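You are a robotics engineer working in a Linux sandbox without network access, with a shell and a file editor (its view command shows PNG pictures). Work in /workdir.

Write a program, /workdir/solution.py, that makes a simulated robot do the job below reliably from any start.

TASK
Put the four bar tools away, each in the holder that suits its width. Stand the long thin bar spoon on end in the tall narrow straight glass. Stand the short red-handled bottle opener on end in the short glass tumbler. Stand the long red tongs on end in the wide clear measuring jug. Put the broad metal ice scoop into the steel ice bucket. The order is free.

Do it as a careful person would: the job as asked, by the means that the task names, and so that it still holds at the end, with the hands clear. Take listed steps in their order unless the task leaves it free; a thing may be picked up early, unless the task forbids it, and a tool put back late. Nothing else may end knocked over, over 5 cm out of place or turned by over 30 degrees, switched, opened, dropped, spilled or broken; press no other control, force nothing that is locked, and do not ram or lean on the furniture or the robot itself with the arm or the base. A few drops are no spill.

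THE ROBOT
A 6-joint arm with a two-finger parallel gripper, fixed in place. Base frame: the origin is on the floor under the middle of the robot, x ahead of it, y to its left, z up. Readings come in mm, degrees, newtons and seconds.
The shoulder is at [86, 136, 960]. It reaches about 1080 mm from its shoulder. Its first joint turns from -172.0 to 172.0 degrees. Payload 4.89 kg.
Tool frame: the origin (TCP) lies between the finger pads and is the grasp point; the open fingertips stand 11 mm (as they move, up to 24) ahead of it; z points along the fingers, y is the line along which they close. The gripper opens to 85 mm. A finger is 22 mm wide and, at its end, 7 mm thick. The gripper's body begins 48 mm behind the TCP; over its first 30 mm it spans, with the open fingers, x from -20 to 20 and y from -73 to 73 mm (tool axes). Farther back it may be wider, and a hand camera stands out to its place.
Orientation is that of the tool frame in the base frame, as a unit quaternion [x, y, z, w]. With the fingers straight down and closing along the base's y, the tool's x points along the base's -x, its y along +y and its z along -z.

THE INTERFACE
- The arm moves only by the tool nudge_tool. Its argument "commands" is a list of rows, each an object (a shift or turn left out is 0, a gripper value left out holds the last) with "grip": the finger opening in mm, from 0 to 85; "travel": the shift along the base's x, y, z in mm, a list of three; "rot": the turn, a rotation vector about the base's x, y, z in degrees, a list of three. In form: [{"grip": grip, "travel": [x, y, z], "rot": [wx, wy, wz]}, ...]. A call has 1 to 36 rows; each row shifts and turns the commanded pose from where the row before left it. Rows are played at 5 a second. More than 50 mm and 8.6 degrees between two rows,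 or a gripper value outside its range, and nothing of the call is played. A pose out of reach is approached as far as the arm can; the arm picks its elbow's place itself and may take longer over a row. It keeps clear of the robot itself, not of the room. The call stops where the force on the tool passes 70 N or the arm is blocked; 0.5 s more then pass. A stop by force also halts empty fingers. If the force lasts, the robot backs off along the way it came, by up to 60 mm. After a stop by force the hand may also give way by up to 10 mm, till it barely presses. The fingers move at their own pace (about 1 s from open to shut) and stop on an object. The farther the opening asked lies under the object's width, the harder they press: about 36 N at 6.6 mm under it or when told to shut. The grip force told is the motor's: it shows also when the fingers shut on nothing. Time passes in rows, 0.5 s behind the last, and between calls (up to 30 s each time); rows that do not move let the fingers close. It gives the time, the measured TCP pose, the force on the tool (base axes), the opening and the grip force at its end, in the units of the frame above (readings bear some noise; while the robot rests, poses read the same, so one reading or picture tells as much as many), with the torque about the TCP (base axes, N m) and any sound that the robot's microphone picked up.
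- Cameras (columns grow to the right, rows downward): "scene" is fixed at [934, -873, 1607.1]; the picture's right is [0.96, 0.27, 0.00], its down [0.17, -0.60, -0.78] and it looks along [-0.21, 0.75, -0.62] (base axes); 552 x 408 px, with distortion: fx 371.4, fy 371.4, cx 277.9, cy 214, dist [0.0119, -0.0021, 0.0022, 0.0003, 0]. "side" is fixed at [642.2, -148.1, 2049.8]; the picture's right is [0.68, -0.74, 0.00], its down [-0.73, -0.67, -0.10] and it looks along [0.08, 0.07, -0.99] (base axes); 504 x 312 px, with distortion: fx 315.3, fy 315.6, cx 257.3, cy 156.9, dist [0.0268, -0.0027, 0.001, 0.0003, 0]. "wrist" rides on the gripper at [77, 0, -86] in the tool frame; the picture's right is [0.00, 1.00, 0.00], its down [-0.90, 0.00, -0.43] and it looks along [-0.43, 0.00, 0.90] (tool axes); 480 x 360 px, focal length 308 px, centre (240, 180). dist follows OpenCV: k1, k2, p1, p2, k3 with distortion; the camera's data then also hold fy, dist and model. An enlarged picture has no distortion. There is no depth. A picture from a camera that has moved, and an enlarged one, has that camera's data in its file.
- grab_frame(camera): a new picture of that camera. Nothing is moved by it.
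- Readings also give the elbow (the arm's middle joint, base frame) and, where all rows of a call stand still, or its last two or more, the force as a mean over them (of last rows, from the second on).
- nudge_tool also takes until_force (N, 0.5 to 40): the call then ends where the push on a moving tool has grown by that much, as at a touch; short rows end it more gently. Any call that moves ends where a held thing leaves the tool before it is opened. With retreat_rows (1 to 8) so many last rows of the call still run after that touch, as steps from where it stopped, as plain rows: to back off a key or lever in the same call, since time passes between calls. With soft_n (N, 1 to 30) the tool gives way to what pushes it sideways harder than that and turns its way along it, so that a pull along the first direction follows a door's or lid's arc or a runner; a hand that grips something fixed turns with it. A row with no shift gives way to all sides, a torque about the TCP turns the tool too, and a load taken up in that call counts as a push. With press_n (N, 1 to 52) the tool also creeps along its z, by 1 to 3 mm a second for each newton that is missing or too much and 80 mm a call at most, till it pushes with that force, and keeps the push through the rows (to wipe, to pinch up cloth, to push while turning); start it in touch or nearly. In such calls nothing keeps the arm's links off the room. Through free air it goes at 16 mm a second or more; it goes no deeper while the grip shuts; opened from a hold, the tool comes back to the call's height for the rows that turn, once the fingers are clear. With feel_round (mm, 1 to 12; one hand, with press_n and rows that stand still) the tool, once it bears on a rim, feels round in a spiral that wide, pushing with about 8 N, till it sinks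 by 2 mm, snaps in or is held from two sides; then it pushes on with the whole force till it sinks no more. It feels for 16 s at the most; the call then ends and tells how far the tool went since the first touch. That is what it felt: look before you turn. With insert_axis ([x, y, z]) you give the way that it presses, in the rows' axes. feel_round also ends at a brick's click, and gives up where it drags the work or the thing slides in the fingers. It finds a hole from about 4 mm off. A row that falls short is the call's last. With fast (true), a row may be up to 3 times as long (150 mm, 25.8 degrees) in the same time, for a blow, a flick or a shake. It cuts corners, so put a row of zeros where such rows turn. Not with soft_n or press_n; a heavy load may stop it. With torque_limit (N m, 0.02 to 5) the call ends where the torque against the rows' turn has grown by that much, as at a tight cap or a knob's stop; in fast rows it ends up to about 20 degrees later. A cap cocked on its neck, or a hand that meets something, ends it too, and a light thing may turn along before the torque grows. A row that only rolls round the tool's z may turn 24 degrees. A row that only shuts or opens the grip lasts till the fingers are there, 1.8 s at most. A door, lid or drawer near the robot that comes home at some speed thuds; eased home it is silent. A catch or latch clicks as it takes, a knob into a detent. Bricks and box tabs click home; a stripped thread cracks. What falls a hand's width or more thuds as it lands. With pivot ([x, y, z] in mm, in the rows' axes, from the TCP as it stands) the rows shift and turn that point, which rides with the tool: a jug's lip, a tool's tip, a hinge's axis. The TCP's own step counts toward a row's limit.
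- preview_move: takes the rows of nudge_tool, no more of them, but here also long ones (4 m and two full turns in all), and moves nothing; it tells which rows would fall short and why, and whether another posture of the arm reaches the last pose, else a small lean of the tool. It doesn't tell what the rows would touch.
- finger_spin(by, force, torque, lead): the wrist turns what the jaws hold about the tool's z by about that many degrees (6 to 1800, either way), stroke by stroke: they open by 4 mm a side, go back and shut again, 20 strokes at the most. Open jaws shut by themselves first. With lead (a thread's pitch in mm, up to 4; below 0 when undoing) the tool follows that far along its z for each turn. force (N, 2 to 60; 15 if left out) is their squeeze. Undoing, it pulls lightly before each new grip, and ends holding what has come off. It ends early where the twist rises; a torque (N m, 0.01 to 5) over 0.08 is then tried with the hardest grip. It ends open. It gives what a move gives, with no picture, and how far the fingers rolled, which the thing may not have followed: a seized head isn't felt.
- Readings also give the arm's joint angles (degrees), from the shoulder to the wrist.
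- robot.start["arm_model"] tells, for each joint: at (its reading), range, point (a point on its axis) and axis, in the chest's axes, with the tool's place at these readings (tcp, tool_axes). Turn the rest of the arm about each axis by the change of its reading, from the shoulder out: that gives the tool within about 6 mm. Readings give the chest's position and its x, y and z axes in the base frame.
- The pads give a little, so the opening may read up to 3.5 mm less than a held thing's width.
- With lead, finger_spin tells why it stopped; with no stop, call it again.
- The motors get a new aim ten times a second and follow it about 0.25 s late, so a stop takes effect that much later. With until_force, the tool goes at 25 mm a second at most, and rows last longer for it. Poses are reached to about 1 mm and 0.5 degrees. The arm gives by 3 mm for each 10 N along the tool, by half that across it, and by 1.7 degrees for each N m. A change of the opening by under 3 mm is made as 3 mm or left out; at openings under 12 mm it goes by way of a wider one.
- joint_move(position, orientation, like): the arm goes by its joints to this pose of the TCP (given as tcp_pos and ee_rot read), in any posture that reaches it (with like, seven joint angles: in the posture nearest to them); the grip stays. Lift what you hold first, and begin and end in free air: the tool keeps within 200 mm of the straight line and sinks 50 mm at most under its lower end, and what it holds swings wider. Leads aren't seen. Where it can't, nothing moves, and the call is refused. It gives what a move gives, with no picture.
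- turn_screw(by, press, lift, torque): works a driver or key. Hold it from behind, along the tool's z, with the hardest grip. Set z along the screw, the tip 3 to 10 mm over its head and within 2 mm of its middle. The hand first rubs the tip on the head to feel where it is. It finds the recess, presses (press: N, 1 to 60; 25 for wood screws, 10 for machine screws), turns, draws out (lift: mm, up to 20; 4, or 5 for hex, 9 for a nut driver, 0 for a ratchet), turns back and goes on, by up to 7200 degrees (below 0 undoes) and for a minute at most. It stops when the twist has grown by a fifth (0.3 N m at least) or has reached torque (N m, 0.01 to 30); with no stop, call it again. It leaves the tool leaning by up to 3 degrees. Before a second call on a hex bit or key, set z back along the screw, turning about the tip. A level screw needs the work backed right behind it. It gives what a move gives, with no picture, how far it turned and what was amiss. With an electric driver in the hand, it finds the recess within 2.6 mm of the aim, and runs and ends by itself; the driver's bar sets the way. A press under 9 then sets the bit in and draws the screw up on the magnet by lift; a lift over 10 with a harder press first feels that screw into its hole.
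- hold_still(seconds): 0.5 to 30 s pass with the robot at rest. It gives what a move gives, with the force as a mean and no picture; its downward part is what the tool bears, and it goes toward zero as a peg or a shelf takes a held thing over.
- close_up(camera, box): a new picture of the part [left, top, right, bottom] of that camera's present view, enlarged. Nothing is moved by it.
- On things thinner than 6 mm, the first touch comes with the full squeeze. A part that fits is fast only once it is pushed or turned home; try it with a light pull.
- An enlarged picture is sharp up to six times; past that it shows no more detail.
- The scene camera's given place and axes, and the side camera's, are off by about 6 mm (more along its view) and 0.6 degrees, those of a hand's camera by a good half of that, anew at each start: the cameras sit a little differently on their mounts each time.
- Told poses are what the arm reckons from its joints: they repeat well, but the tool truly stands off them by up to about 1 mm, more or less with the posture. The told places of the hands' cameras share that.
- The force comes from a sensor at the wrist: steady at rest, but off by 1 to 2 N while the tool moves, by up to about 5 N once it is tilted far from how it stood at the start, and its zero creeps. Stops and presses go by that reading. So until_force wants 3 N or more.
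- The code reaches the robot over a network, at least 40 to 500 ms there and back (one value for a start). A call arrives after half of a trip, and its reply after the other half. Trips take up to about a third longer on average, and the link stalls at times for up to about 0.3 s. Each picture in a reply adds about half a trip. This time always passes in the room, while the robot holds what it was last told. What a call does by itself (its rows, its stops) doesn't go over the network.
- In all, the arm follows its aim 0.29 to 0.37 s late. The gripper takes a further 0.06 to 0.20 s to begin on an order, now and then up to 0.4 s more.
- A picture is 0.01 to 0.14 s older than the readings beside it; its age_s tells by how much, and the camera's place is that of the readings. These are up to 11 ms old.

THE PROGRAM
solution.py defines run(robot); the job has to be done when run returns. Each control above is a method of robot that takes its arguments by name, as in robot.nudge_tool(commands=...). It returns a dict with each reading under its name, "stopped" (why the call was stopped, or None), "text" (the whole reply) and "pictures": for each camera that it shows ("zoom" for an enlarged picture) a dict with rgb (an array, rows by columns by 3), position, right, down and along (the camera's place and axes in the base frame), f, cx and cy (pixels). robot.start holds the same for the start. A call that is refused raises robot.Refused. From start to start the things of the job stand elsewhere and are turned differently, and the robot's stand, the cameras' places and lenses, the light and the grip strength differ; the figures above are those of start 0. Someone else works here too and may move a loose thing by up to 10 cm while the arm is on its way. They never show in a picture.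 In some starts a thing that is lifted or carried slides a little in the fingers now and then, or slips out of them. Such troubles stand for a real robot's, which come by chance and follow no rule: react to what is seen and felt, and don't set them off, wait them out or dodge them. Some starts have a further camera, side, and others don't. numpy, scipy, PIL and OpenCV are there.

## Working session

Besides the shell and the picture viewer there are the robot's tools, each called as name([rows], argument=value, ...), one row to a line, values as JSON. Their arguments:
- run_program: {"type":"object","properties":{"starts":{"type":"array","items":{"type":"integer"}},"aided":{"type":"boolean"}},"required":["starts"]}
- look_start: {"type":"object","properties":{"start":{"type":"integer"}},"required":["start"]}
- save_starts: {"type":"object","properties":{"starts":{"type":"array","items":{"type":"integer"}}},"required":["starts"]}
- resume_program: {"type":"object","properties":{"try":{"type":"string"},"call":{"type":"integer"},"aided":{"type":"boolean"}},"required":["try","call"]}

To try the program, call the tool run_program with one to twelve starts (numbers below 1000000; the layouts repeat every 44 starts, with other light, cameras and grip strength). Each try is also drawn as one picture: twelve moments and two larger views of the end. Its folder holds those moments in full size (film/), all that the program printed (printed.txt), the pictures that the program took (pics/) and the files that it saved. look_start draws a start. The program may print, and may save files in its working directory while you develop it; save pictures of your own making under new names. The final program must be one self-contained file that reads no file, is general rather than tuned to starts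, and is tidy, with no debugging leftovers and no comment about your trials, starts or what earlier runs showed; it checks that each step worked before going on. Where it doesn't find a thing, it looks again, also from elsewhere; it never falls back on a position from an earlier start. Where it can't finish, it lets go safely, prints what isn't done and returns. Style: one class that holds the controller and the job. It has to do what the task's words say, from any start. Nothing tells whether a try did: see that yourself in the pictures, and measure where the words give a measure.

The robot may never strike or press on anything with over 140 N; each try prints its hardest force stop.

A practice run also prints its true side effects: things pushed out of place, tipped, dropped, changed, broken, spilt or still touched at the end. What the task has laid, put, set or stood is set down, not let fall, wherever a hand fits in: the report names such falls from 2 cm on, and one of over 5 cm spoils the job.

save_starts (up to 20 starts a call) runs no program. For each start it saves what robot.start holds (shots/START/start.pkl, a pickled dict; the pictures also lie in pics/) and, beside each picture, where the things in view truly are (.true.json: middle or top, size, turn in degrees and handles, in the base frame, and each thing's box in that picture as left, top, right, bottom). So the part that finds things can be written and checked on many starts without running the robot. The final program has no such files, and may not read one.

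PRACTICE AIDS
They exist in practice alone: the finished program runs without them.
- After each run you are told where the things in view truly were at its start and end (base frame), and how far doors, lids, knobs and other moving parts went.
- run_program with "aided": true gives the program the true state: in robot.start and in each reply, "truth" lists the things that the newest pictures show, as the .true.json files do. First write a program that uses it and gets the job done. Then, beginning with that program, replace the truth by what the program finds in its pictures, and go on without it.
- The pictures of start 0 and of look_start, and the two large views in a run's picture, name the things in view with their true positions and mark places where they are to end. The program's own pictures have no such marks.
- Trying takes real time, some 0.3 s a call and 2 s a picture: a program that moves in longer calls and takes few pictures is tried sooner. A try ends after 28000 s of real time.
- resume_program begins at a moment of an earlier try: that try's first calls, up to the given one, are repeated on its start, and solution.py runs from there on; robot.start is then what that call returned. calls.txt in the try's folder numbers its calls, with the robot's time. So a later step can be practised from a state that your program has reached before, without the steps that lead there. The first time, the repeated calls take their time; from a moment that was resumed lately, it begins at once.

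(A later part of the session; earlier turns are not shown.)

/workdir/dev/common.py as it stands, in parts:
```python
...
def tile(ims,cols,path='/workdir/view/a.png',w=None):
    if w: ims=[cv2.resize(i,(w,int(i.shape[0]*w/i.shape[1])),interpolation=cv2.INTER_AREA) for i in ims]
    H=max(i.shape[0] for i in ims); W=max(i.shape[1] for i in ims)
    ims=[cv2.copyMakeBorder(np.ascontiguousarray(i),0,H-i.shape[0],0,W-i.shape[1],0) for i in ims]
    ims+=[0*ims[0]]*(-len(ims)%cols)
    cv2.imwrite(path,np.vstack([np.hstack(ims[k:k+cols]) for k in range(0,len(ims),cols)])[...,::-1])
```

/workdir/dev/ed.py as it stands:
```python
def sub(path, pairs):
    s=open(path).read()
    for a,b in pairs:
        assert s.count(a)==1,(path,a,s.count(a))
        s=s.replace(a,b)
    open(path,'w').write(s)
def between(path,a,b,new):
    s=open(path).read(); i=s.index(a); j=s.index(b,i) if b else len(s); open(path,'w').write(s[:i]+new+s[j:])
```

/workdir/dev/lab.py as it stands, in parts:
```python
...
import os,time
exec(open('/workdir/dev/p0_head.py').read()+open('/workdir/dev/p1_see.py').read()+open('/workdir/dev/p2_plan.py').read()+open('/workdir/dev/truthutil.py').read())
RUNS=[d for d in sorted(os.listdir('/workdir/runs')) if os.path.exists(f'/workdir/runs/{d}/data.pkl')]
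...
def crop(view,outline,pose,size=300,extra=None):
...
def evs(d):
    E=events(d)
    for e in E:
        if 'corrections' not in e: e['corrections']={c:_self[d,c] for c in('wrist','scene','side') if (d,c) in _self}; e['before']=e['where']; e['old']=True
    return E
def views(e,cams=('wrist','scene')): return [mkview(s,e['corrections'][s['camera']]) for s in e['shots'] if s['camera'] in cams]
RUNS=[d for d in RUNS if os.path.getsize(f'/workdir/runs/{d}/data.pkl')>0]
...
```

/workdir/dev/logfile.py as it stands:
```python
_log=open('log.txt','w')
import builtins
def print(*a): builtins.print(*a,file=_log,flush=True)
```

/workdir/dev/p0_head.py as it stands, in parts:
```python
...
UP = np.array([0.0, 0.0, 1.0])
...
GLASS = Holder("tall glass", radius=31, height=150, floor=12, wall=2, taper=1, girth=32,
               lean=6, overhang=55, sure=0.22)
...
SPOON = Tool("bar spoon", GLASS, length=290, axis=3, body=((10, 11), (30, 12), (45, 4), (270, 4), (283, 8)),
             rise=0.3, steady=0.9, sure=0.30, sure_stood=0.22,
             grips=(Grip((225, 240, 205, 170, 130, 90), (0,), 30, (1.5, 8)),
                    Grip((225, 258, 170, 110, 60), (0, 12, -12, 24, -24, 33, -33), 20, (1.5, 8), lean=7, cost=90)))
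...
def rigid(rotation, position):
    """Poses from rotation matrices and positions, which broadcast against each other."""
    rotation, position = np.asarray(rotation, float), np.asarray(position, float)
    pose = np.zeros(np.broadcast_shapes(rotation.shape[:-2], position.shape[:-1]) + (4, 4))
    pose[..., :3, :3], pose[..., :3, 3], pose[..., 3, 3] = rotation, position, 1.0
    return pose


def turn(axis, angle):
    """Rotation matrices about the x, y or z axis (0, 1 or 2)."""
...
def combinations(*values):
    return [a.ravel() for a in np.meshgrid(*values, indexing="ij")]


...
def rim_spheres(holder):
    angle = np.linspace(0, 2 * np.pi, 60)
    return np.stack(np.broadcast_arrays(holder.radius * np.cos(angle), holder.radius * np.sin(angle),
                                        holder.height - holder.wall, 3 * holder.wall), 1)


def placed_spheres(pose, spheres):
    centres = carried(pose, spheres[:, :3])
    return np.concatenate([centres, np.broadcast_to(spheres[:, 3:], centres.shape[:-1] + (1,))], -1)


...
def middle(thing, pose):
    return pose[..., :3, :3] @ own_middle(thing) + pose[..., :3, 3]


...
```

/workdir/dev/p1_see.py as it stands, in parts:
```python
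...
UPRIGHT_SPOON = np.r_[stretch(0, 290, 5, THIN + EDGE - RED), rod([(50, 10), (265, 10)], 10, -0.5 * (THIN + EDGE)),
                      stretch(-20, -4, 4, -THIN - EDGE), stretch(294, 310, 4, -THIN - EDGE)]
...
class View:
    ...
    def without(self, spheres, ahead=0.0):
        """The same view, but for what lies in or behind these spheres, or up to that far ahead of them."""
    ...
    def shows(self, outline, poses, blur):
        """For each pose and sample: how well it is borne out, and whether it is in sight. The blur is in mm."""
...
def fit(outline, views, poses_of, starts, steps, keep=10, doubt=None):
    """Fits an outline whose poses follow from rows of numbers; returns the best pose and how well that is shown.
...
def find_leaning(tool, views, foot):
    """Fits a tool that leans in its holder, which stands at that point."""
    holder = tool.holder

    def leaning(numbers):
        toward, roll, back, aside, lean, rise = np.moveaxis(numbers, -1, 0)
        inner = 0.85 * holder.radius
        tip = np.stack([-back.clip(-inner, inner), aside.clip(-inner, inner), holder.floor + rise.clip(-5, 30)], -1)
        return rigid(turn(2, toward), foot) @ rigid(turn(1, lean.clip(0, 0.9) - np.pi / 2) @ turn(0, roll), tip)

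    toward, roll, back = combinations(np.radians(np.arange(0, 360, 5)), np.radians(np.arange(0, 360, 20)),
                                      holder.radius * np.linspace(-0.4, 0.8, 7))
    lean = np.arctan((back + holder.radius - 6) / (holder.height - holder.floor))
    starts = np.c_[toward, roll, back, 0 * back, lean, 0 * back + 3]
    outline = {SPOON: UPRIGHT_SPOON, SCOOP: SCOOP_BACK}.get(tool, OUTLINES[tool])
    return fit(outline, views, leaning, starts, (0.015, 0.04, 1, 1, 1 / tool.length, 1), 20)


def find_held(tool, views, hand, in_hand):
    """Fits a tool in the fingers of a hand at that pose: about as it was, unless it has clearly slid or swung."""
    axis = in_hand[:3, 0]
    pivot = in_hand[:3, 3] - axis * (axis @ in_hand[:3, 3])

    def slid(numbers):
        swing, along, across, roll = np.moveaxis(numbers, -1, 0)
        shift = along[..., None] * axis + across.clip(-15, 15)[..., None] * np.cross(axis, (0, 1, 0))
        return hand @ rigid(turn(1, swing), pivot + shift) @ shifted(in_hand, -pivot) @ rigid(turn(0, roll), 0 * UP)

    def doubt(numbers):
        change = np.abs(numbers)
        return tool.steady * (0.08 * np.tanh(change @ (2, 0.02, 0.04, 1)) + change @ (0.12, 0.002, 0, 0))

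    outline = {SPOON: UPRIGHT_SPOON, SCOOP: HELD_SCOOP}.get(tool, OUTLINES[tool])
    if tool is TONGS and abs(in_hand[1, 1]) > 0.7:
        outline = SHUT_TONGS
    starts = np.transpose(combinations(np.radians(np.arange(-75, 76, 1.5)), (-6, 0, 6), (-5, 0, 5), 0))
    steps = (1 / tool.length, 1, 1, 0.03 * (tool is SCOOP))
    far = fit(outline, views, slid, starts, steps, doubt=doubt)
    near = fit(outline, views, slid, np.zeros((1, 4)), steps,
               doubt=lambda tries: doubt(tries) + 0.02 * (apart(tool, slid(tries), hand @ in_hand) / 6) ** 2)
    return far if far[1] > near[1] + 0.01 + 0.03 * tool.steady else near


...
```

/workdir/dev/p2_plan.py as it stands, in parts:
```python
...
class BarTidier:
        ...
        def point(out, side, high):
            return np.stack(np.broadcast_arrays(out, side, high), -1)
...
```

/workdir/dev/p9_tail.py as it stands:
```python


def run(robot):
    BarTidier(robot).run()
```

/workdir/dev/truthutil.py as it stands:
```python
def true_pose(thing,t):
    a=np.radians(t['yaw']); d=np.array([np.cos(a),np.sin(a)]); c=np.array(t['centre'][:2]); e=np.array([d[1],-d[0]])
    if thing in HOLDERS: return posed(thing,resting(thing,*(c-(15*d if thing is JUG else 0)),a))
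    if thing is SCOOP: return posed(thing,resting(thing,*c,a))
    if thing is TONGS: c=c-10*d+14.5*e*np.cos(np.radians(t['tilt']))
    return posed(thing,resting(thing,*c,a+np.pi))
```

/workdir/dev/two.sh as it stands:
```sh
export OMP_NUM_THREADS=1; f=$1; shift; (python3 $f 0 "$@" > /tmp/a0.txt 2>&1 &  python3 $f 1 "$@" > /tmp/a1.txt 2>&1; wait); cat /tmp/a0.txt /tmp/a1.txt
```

```bash
cd /workdir/dev; cat > /tmp/e5.py <<'EOF'
from ed import sub, between
sub("p1_see.py", [
('''    """Fits a tool that leans in its holder, which stands at that point."""
    holder = tool.holder

    def leaning(numbers):
        toward, roll, back, aside, lean, rise = np.moveaxis(numbers, -1, 0)
        inner = 0.85 * holder.radius
        tip = np.stack([-back.clip(-inner, inner), aside.clip(-inner, inner), holder.floor + rise.clip(-5, 30)], -1)
        return rigid(turn(2, toward), foot) @ rigid(turn(1, lean.clip(0, 0.9) - np.pi / 2) @ turn(0, roll), tip)
''','''    """Fits a tool that leans in its holder, which stands at that point."""
    holder = tool.holder

    def leaning(numbers):
        toward, roll, back, aside, lean, rise = np.moveaxis(numbers, -1, 0)
        inner = 0.85 * holder.radius
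        tip = np.stack([-back.clip(-inner, inner), aside.clip(-inner, inner), holder.floor + rise.clip(-5, 30)], -1)
        return rigid(turn(2, toward), foot) @ rigid(turn(1, lean.clip(0, 0.9) - np.pi / 2) @ turn(0, roll), tip)
'''),
('''def find_held(''','''def find_spoon_outside(views, foot):
    """Fits the spoon as it stands on the counter and leans against the outside of its glass."""
    def leaning(numbers):
        toward, back, aside, rise = np.moveaxis(numbers, -1, 0)
        axis = np.stack([back.clip(2, 110), aside, GLASS.height + 0 * back], -1)
        tip = (-GLASS.girth - 3, 0, GLASS.height) - axis + rise.clip(-4, 4)[..., None] * UP
        lean = np.arctan2(np.hypot(axis[..., 0], aside), GLASS.height)
        rotation = turn(2, np.arctan2(aside, axis[..., 0])) @ turn(1, lean - np.pi / 2)
        return rigid(turn(2, toward), foot) @ rigid(rotation, tip)

    starts = combinations(np.radians(np.arange(0, 360, 6)), np.arange(4, 100, 6), (-12, -6, 0, 6, 12), 0)
    return fit(UPRIGHT_SPOON, views, leaning, np.transpose(starts), (0.03, 0.7, 0.7, 1), 20)


def find_held(''')])
EOF
PYTHONPATH=. python3 /tmp/e5.py; cat > s_out.py <<'EOF'
from lab import *
part=int(sys.argv[1])
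for d in [r for r in RUNS if r[:3]>='011' and r[:3] not in('019','020','021')][part::2]:
    line=d; n=0
    for e in evs(d):
        if e['tag']=='survey' or e['tag']=='after' and e['tool']=='bar spoon':
            T=e['truth']['bar spoon']; G=e['where'].get('tall glass')
            if G is None: continue
            up=T['centre'][2]>960
            if not up and n: continue
            if up and line.count('|')>4: continue
            n+=1
            V=views(e,('wrist',))[:15] if e['tag']=='survey' else views(e)[:2]
            V=[v.without(placed_spheres(G,rim_spheres(GLASS)),400) for v in V]
            a=find_leaning(SPOON,V,G[:3,3]); b=find_spoon_outside(V,G[:3,3])
            err=lambda P: np.linalg.norm(middle(SPOON,P)-T['centre'])
            line+=f" | {e['tag'][0] if up else 'empty'} {a[1]:.2f}"+(f"/{err(a[0]):.0f}" if up else '')+f" {b[1]:.2f}"+(f"/{err(b[0]):.0f}" if up and b[1]>a[1] else '')+('!!' if up and b[1]>a[1] else '')
    print(line,flush=True)
EOF
time sh two.sh s_out.py; rm -rf __pycache__
```

```text
011_start12 | empty 0.11 0.14 | a 0.41/2 0.25 | s 0.40/4 0.19
012_start16 | empty 0.12 0.21 | a 0.36/7 0.26 | s 0.35/3 0.24
012_start20 | empty 0.16 0.19 | a 0.34/5 0.25 | s 0.40/5 0.17
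012_start7 | empty 0.14 0.18 | a 0.39/14 0.20 | s 0.36/3 0.17
013_start0 | empty 0.11 0.14 | a 0.34/7 0.22 | s 0.39/2 0.16 | s 0.40/2 0.15 | s 0.39/1 0.15
013_start21 | empty 0.12 0.14 | a 0.41/1 0.19 | s 0.26/6 0.16
013_start25 | empty 0.17 0.20 | a 0.34/3 0.31 | s 0.25/7 0.19
014_start22 | empty 0.11 0.13 | a 0.32/6 0.27 | s 0.41/3 0.12
014_start24 | empty 0.14 0.14 | a 0.34/4 0.22 | s 0.25/11 0.26/16!! | s 0.23/6 0.21 | s 0.23/8 0.14
014_start27 | empty 0.10 0.10 | a 0.40/6 0.20 | s 0.32/5 0.21
014_start29 | empty 0.10 0.14 | a 0.44/4 0.38 | s 0.24/4 0.17
015_start31 | empty 0.11 0.18 | a 0.43/9 0.27 | s 0.31/2 0.15
015_start34 | empty 0.08 0.15 | a 0.45/14 0.22 | s 0.36/2 0.14
018_start165 | empty 0.19 0.18 | a 0.35/9 0.36/74!! | s 0.30/2 0.23
018_start37 | empty 0.19 0.16 | a 0.37/4 0.20 | s 0.28/3 0.19
018_start39 | empty 0.14 0.18 | a 0.30/31 0.24 | s 0.33/7 0.20
018_start41 | empty 0.12 0.16 | a 0.32/66 0.32 | s 0.37/3 0.17
025_start210 | empty 0.11 0.13 | a 0.27/75 0.32/4!! | s 0.24/14 0.26/3!!
012_start14 | empty 0.14 0.14 | a 0.43/26 0.21 | s 0.36/4 0.14
012_start19 | empty 0.07 0.06 | a 0.38/6 0.26 | s 0.35/6 0.14
012_start21 | empty 0.12 0.14 | a 0.42/10 0.18 | s 0.27/5 0.20 | s 0.32/5 0.18 | s 0.28/3 0.18
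012_start8 | empty 0.13 0.18 | a 0.34/3 0.22 | s 0.26/2 0.15 | s 0.27/6 0.15 | s 0.26/3 0.16
013_start17 | empty 0.12 0.13 | a 0.38/4 0.38/12!! | s 0.40/4 0.22 | s 0.39/3 0.22
013_start22 | empty 0.12 0.13
013_start5 | empty 0.10 0.14 | a 0.28/5 0.10 | s 0.39/5 0.21
014_start23 | empty 0.11 0.15 | a 0.42/6 0.23 | s 0.40/4 0.18
014_start26 | empty 0.10 0.14 | a 0.19/7 0.14 | s 0.36/4 0.21
014_start28 | empty 0.09 0.16 | a 0.41/8 0.30 | s 0.42/2 0.19
014_start30 | empty 0.12 0.16 | a 0.42/5 0.37 | s 0.29/2 0.26
015_start32 | empty 0.10 0.19 | a 0.40/8 0.33 | s 0.30/2 0.14
015_start36 | empty 0.12 0.14 | a 0.39/15 0.25 | s 0.31/2 0.20
018_start23 | empty 0.10 0.15 | a 0.42/8 0.23 | s 0.34/2 0.16
018_start38 | empty 0.15 0.23 | a 0.37/2 0.28 | s 0.43/3 0.24
018_start40 | empty 0.16 0.19 | a 0.40/2 0.18 | s 0.35/4 0.16
018_start42 | empty 0.12 0.18 | a 0.41/5 0.25 | s 0.38/7 0.23
real	1m10.148s
user	2m17.045s
sys	0m0.962s
```

```bash
cd /workdir/dev; cat > s_knob.py <<'EOF'
from lab import *
ims=[]
for d in('025_start210','014_start24','014_start29'):
    e=[e for e in evs(d) if e['tag']=='survey'][-1]; G=e['where']['tall glass']; V=views(e,('wrist',))[:15]
    box=np.array([[x,y,z,1,0,0,0,1,0,0] for x in(-45,45) for y in(-45,45) for z in(0,290)],float)
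    V=sorted(V,key=lambda v:-v.shows(box,G[None],4)[1].mean())[:5]
    ims+=[crop(v,box,G,280) for v in V]
tile(ims,5,'/tmp/m.png')
EOF
python3 s_knob.py; rm -rf __pycache__
```

```text
(no output)
```

View /tmp/m.png

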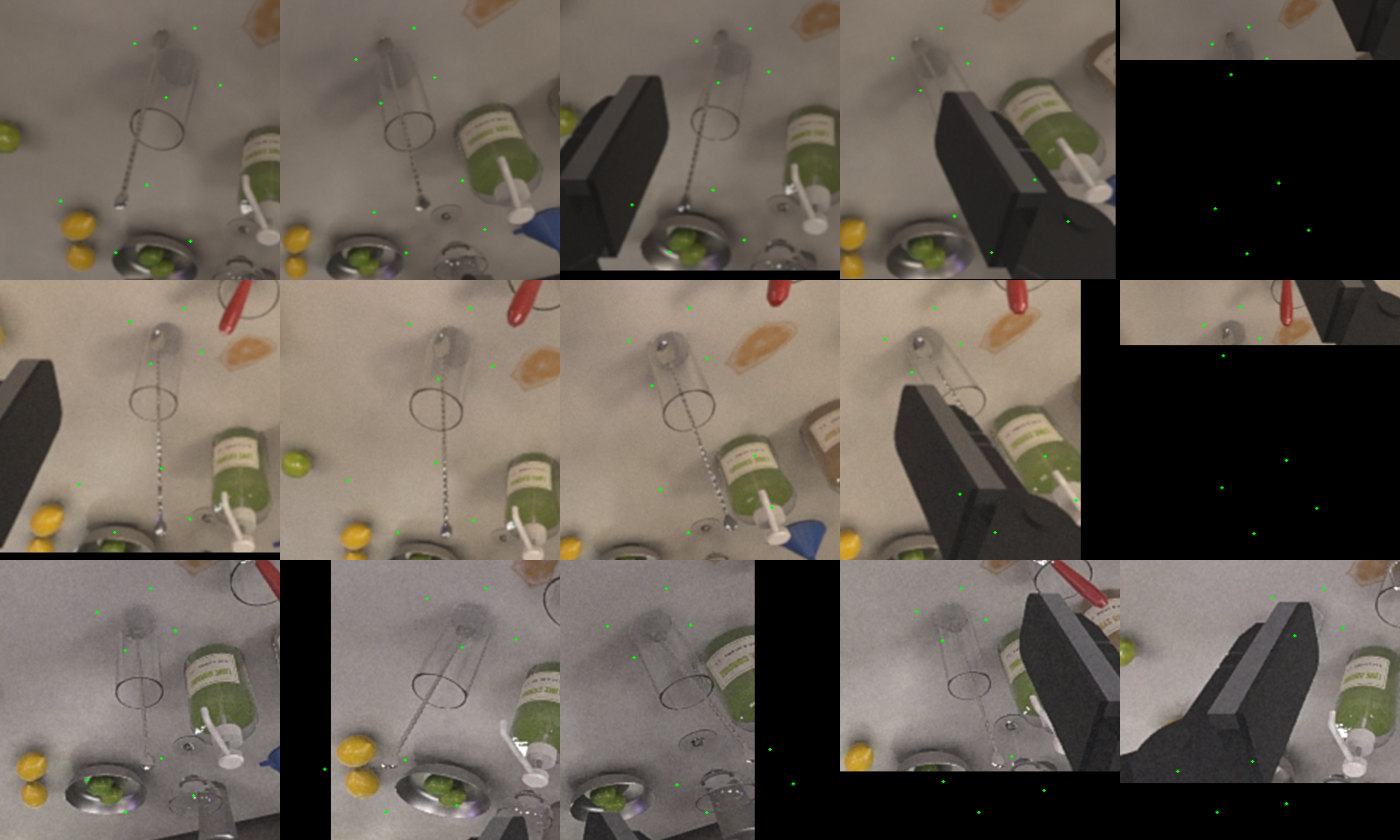

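```bash
cd /workdir/dev; ls; wc -l p*.py; cat build.sh; cat ed.py
```

```text
build.sh
build_aided.sh
cal.pkl
calib.py
common.py
ed.py
ev.py
final_v1.py
final_v2.py
h_data.py
h_low.py
h_other.py
h_show.py
h_test.py
held.pkl
heldall.pkl
lab.py
logfile.py
m210.png
mont.py
p0_head.py
p1_see.py
p2_plan.py
p3_move.py
p3b_look.py
p4_job.py
p5_aided.py
p5_log.py
p9_tail.py
room.pkl
room.py
s_bad.py
s_bad2.py
s_data.py
s_dbg.py
s_grid.py
s_knob.py
s_look.py
s_out.py
s_real.py
s_real2.py
s_rule.py
s_rule2.py
self0.pkl
self1.pkl
short.sh
sum.sh
t.py
t_ev.py
t_find.py
t_find2.py
t_held.py
t_hold.py
t_lean.py
t_margin.py
t_pics.py
t_plan.py
t_room.py
t_scoop.py
t_survey.py
truthutil.py
two.sh
x_force.py
x_swing.py
  224 p0_head.py
  410 p1_see.py
  354 p2_plan.py
   49 p3_move.py
  131 p3b_look.py
  132 p4_job.py
   79 p5_aided.py
   71 p5_log.py
    4 p9_tail.py
 1454 total
cd /workdir/dev
if [ "$1" = final ]; then cat p0_head.py p1_see.py p2_plan.py p3_move.py p3b_look.py p4_job.py p9_tail.py > ../solution.py
else (cat p0_head.py logfile.py truthutil.py p1_see.py p2_plan.py p3_move.py p3b_look.py p4_job.py; echo "NO_SIDE=${2:-0}"; cat p5_log.py $3) > ../solution.py; fi
python3 -m py_compile ../solution.py; rm -rf ../__pycache__
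def sub(path, pairs):
    s=open(path).read()
    for a,b in pairs:
        assert s.count(a)==1,(path,a,s.count(a))
        s=s.replace(a,b)
    open(path,'w').write(s)
def between(path,a,b,new):
    s=open(path).read(); i=s.index(a); j=s.index(b,i) if b else len(s); open(path,'w').write(s[:i]+new+s[j:])
```

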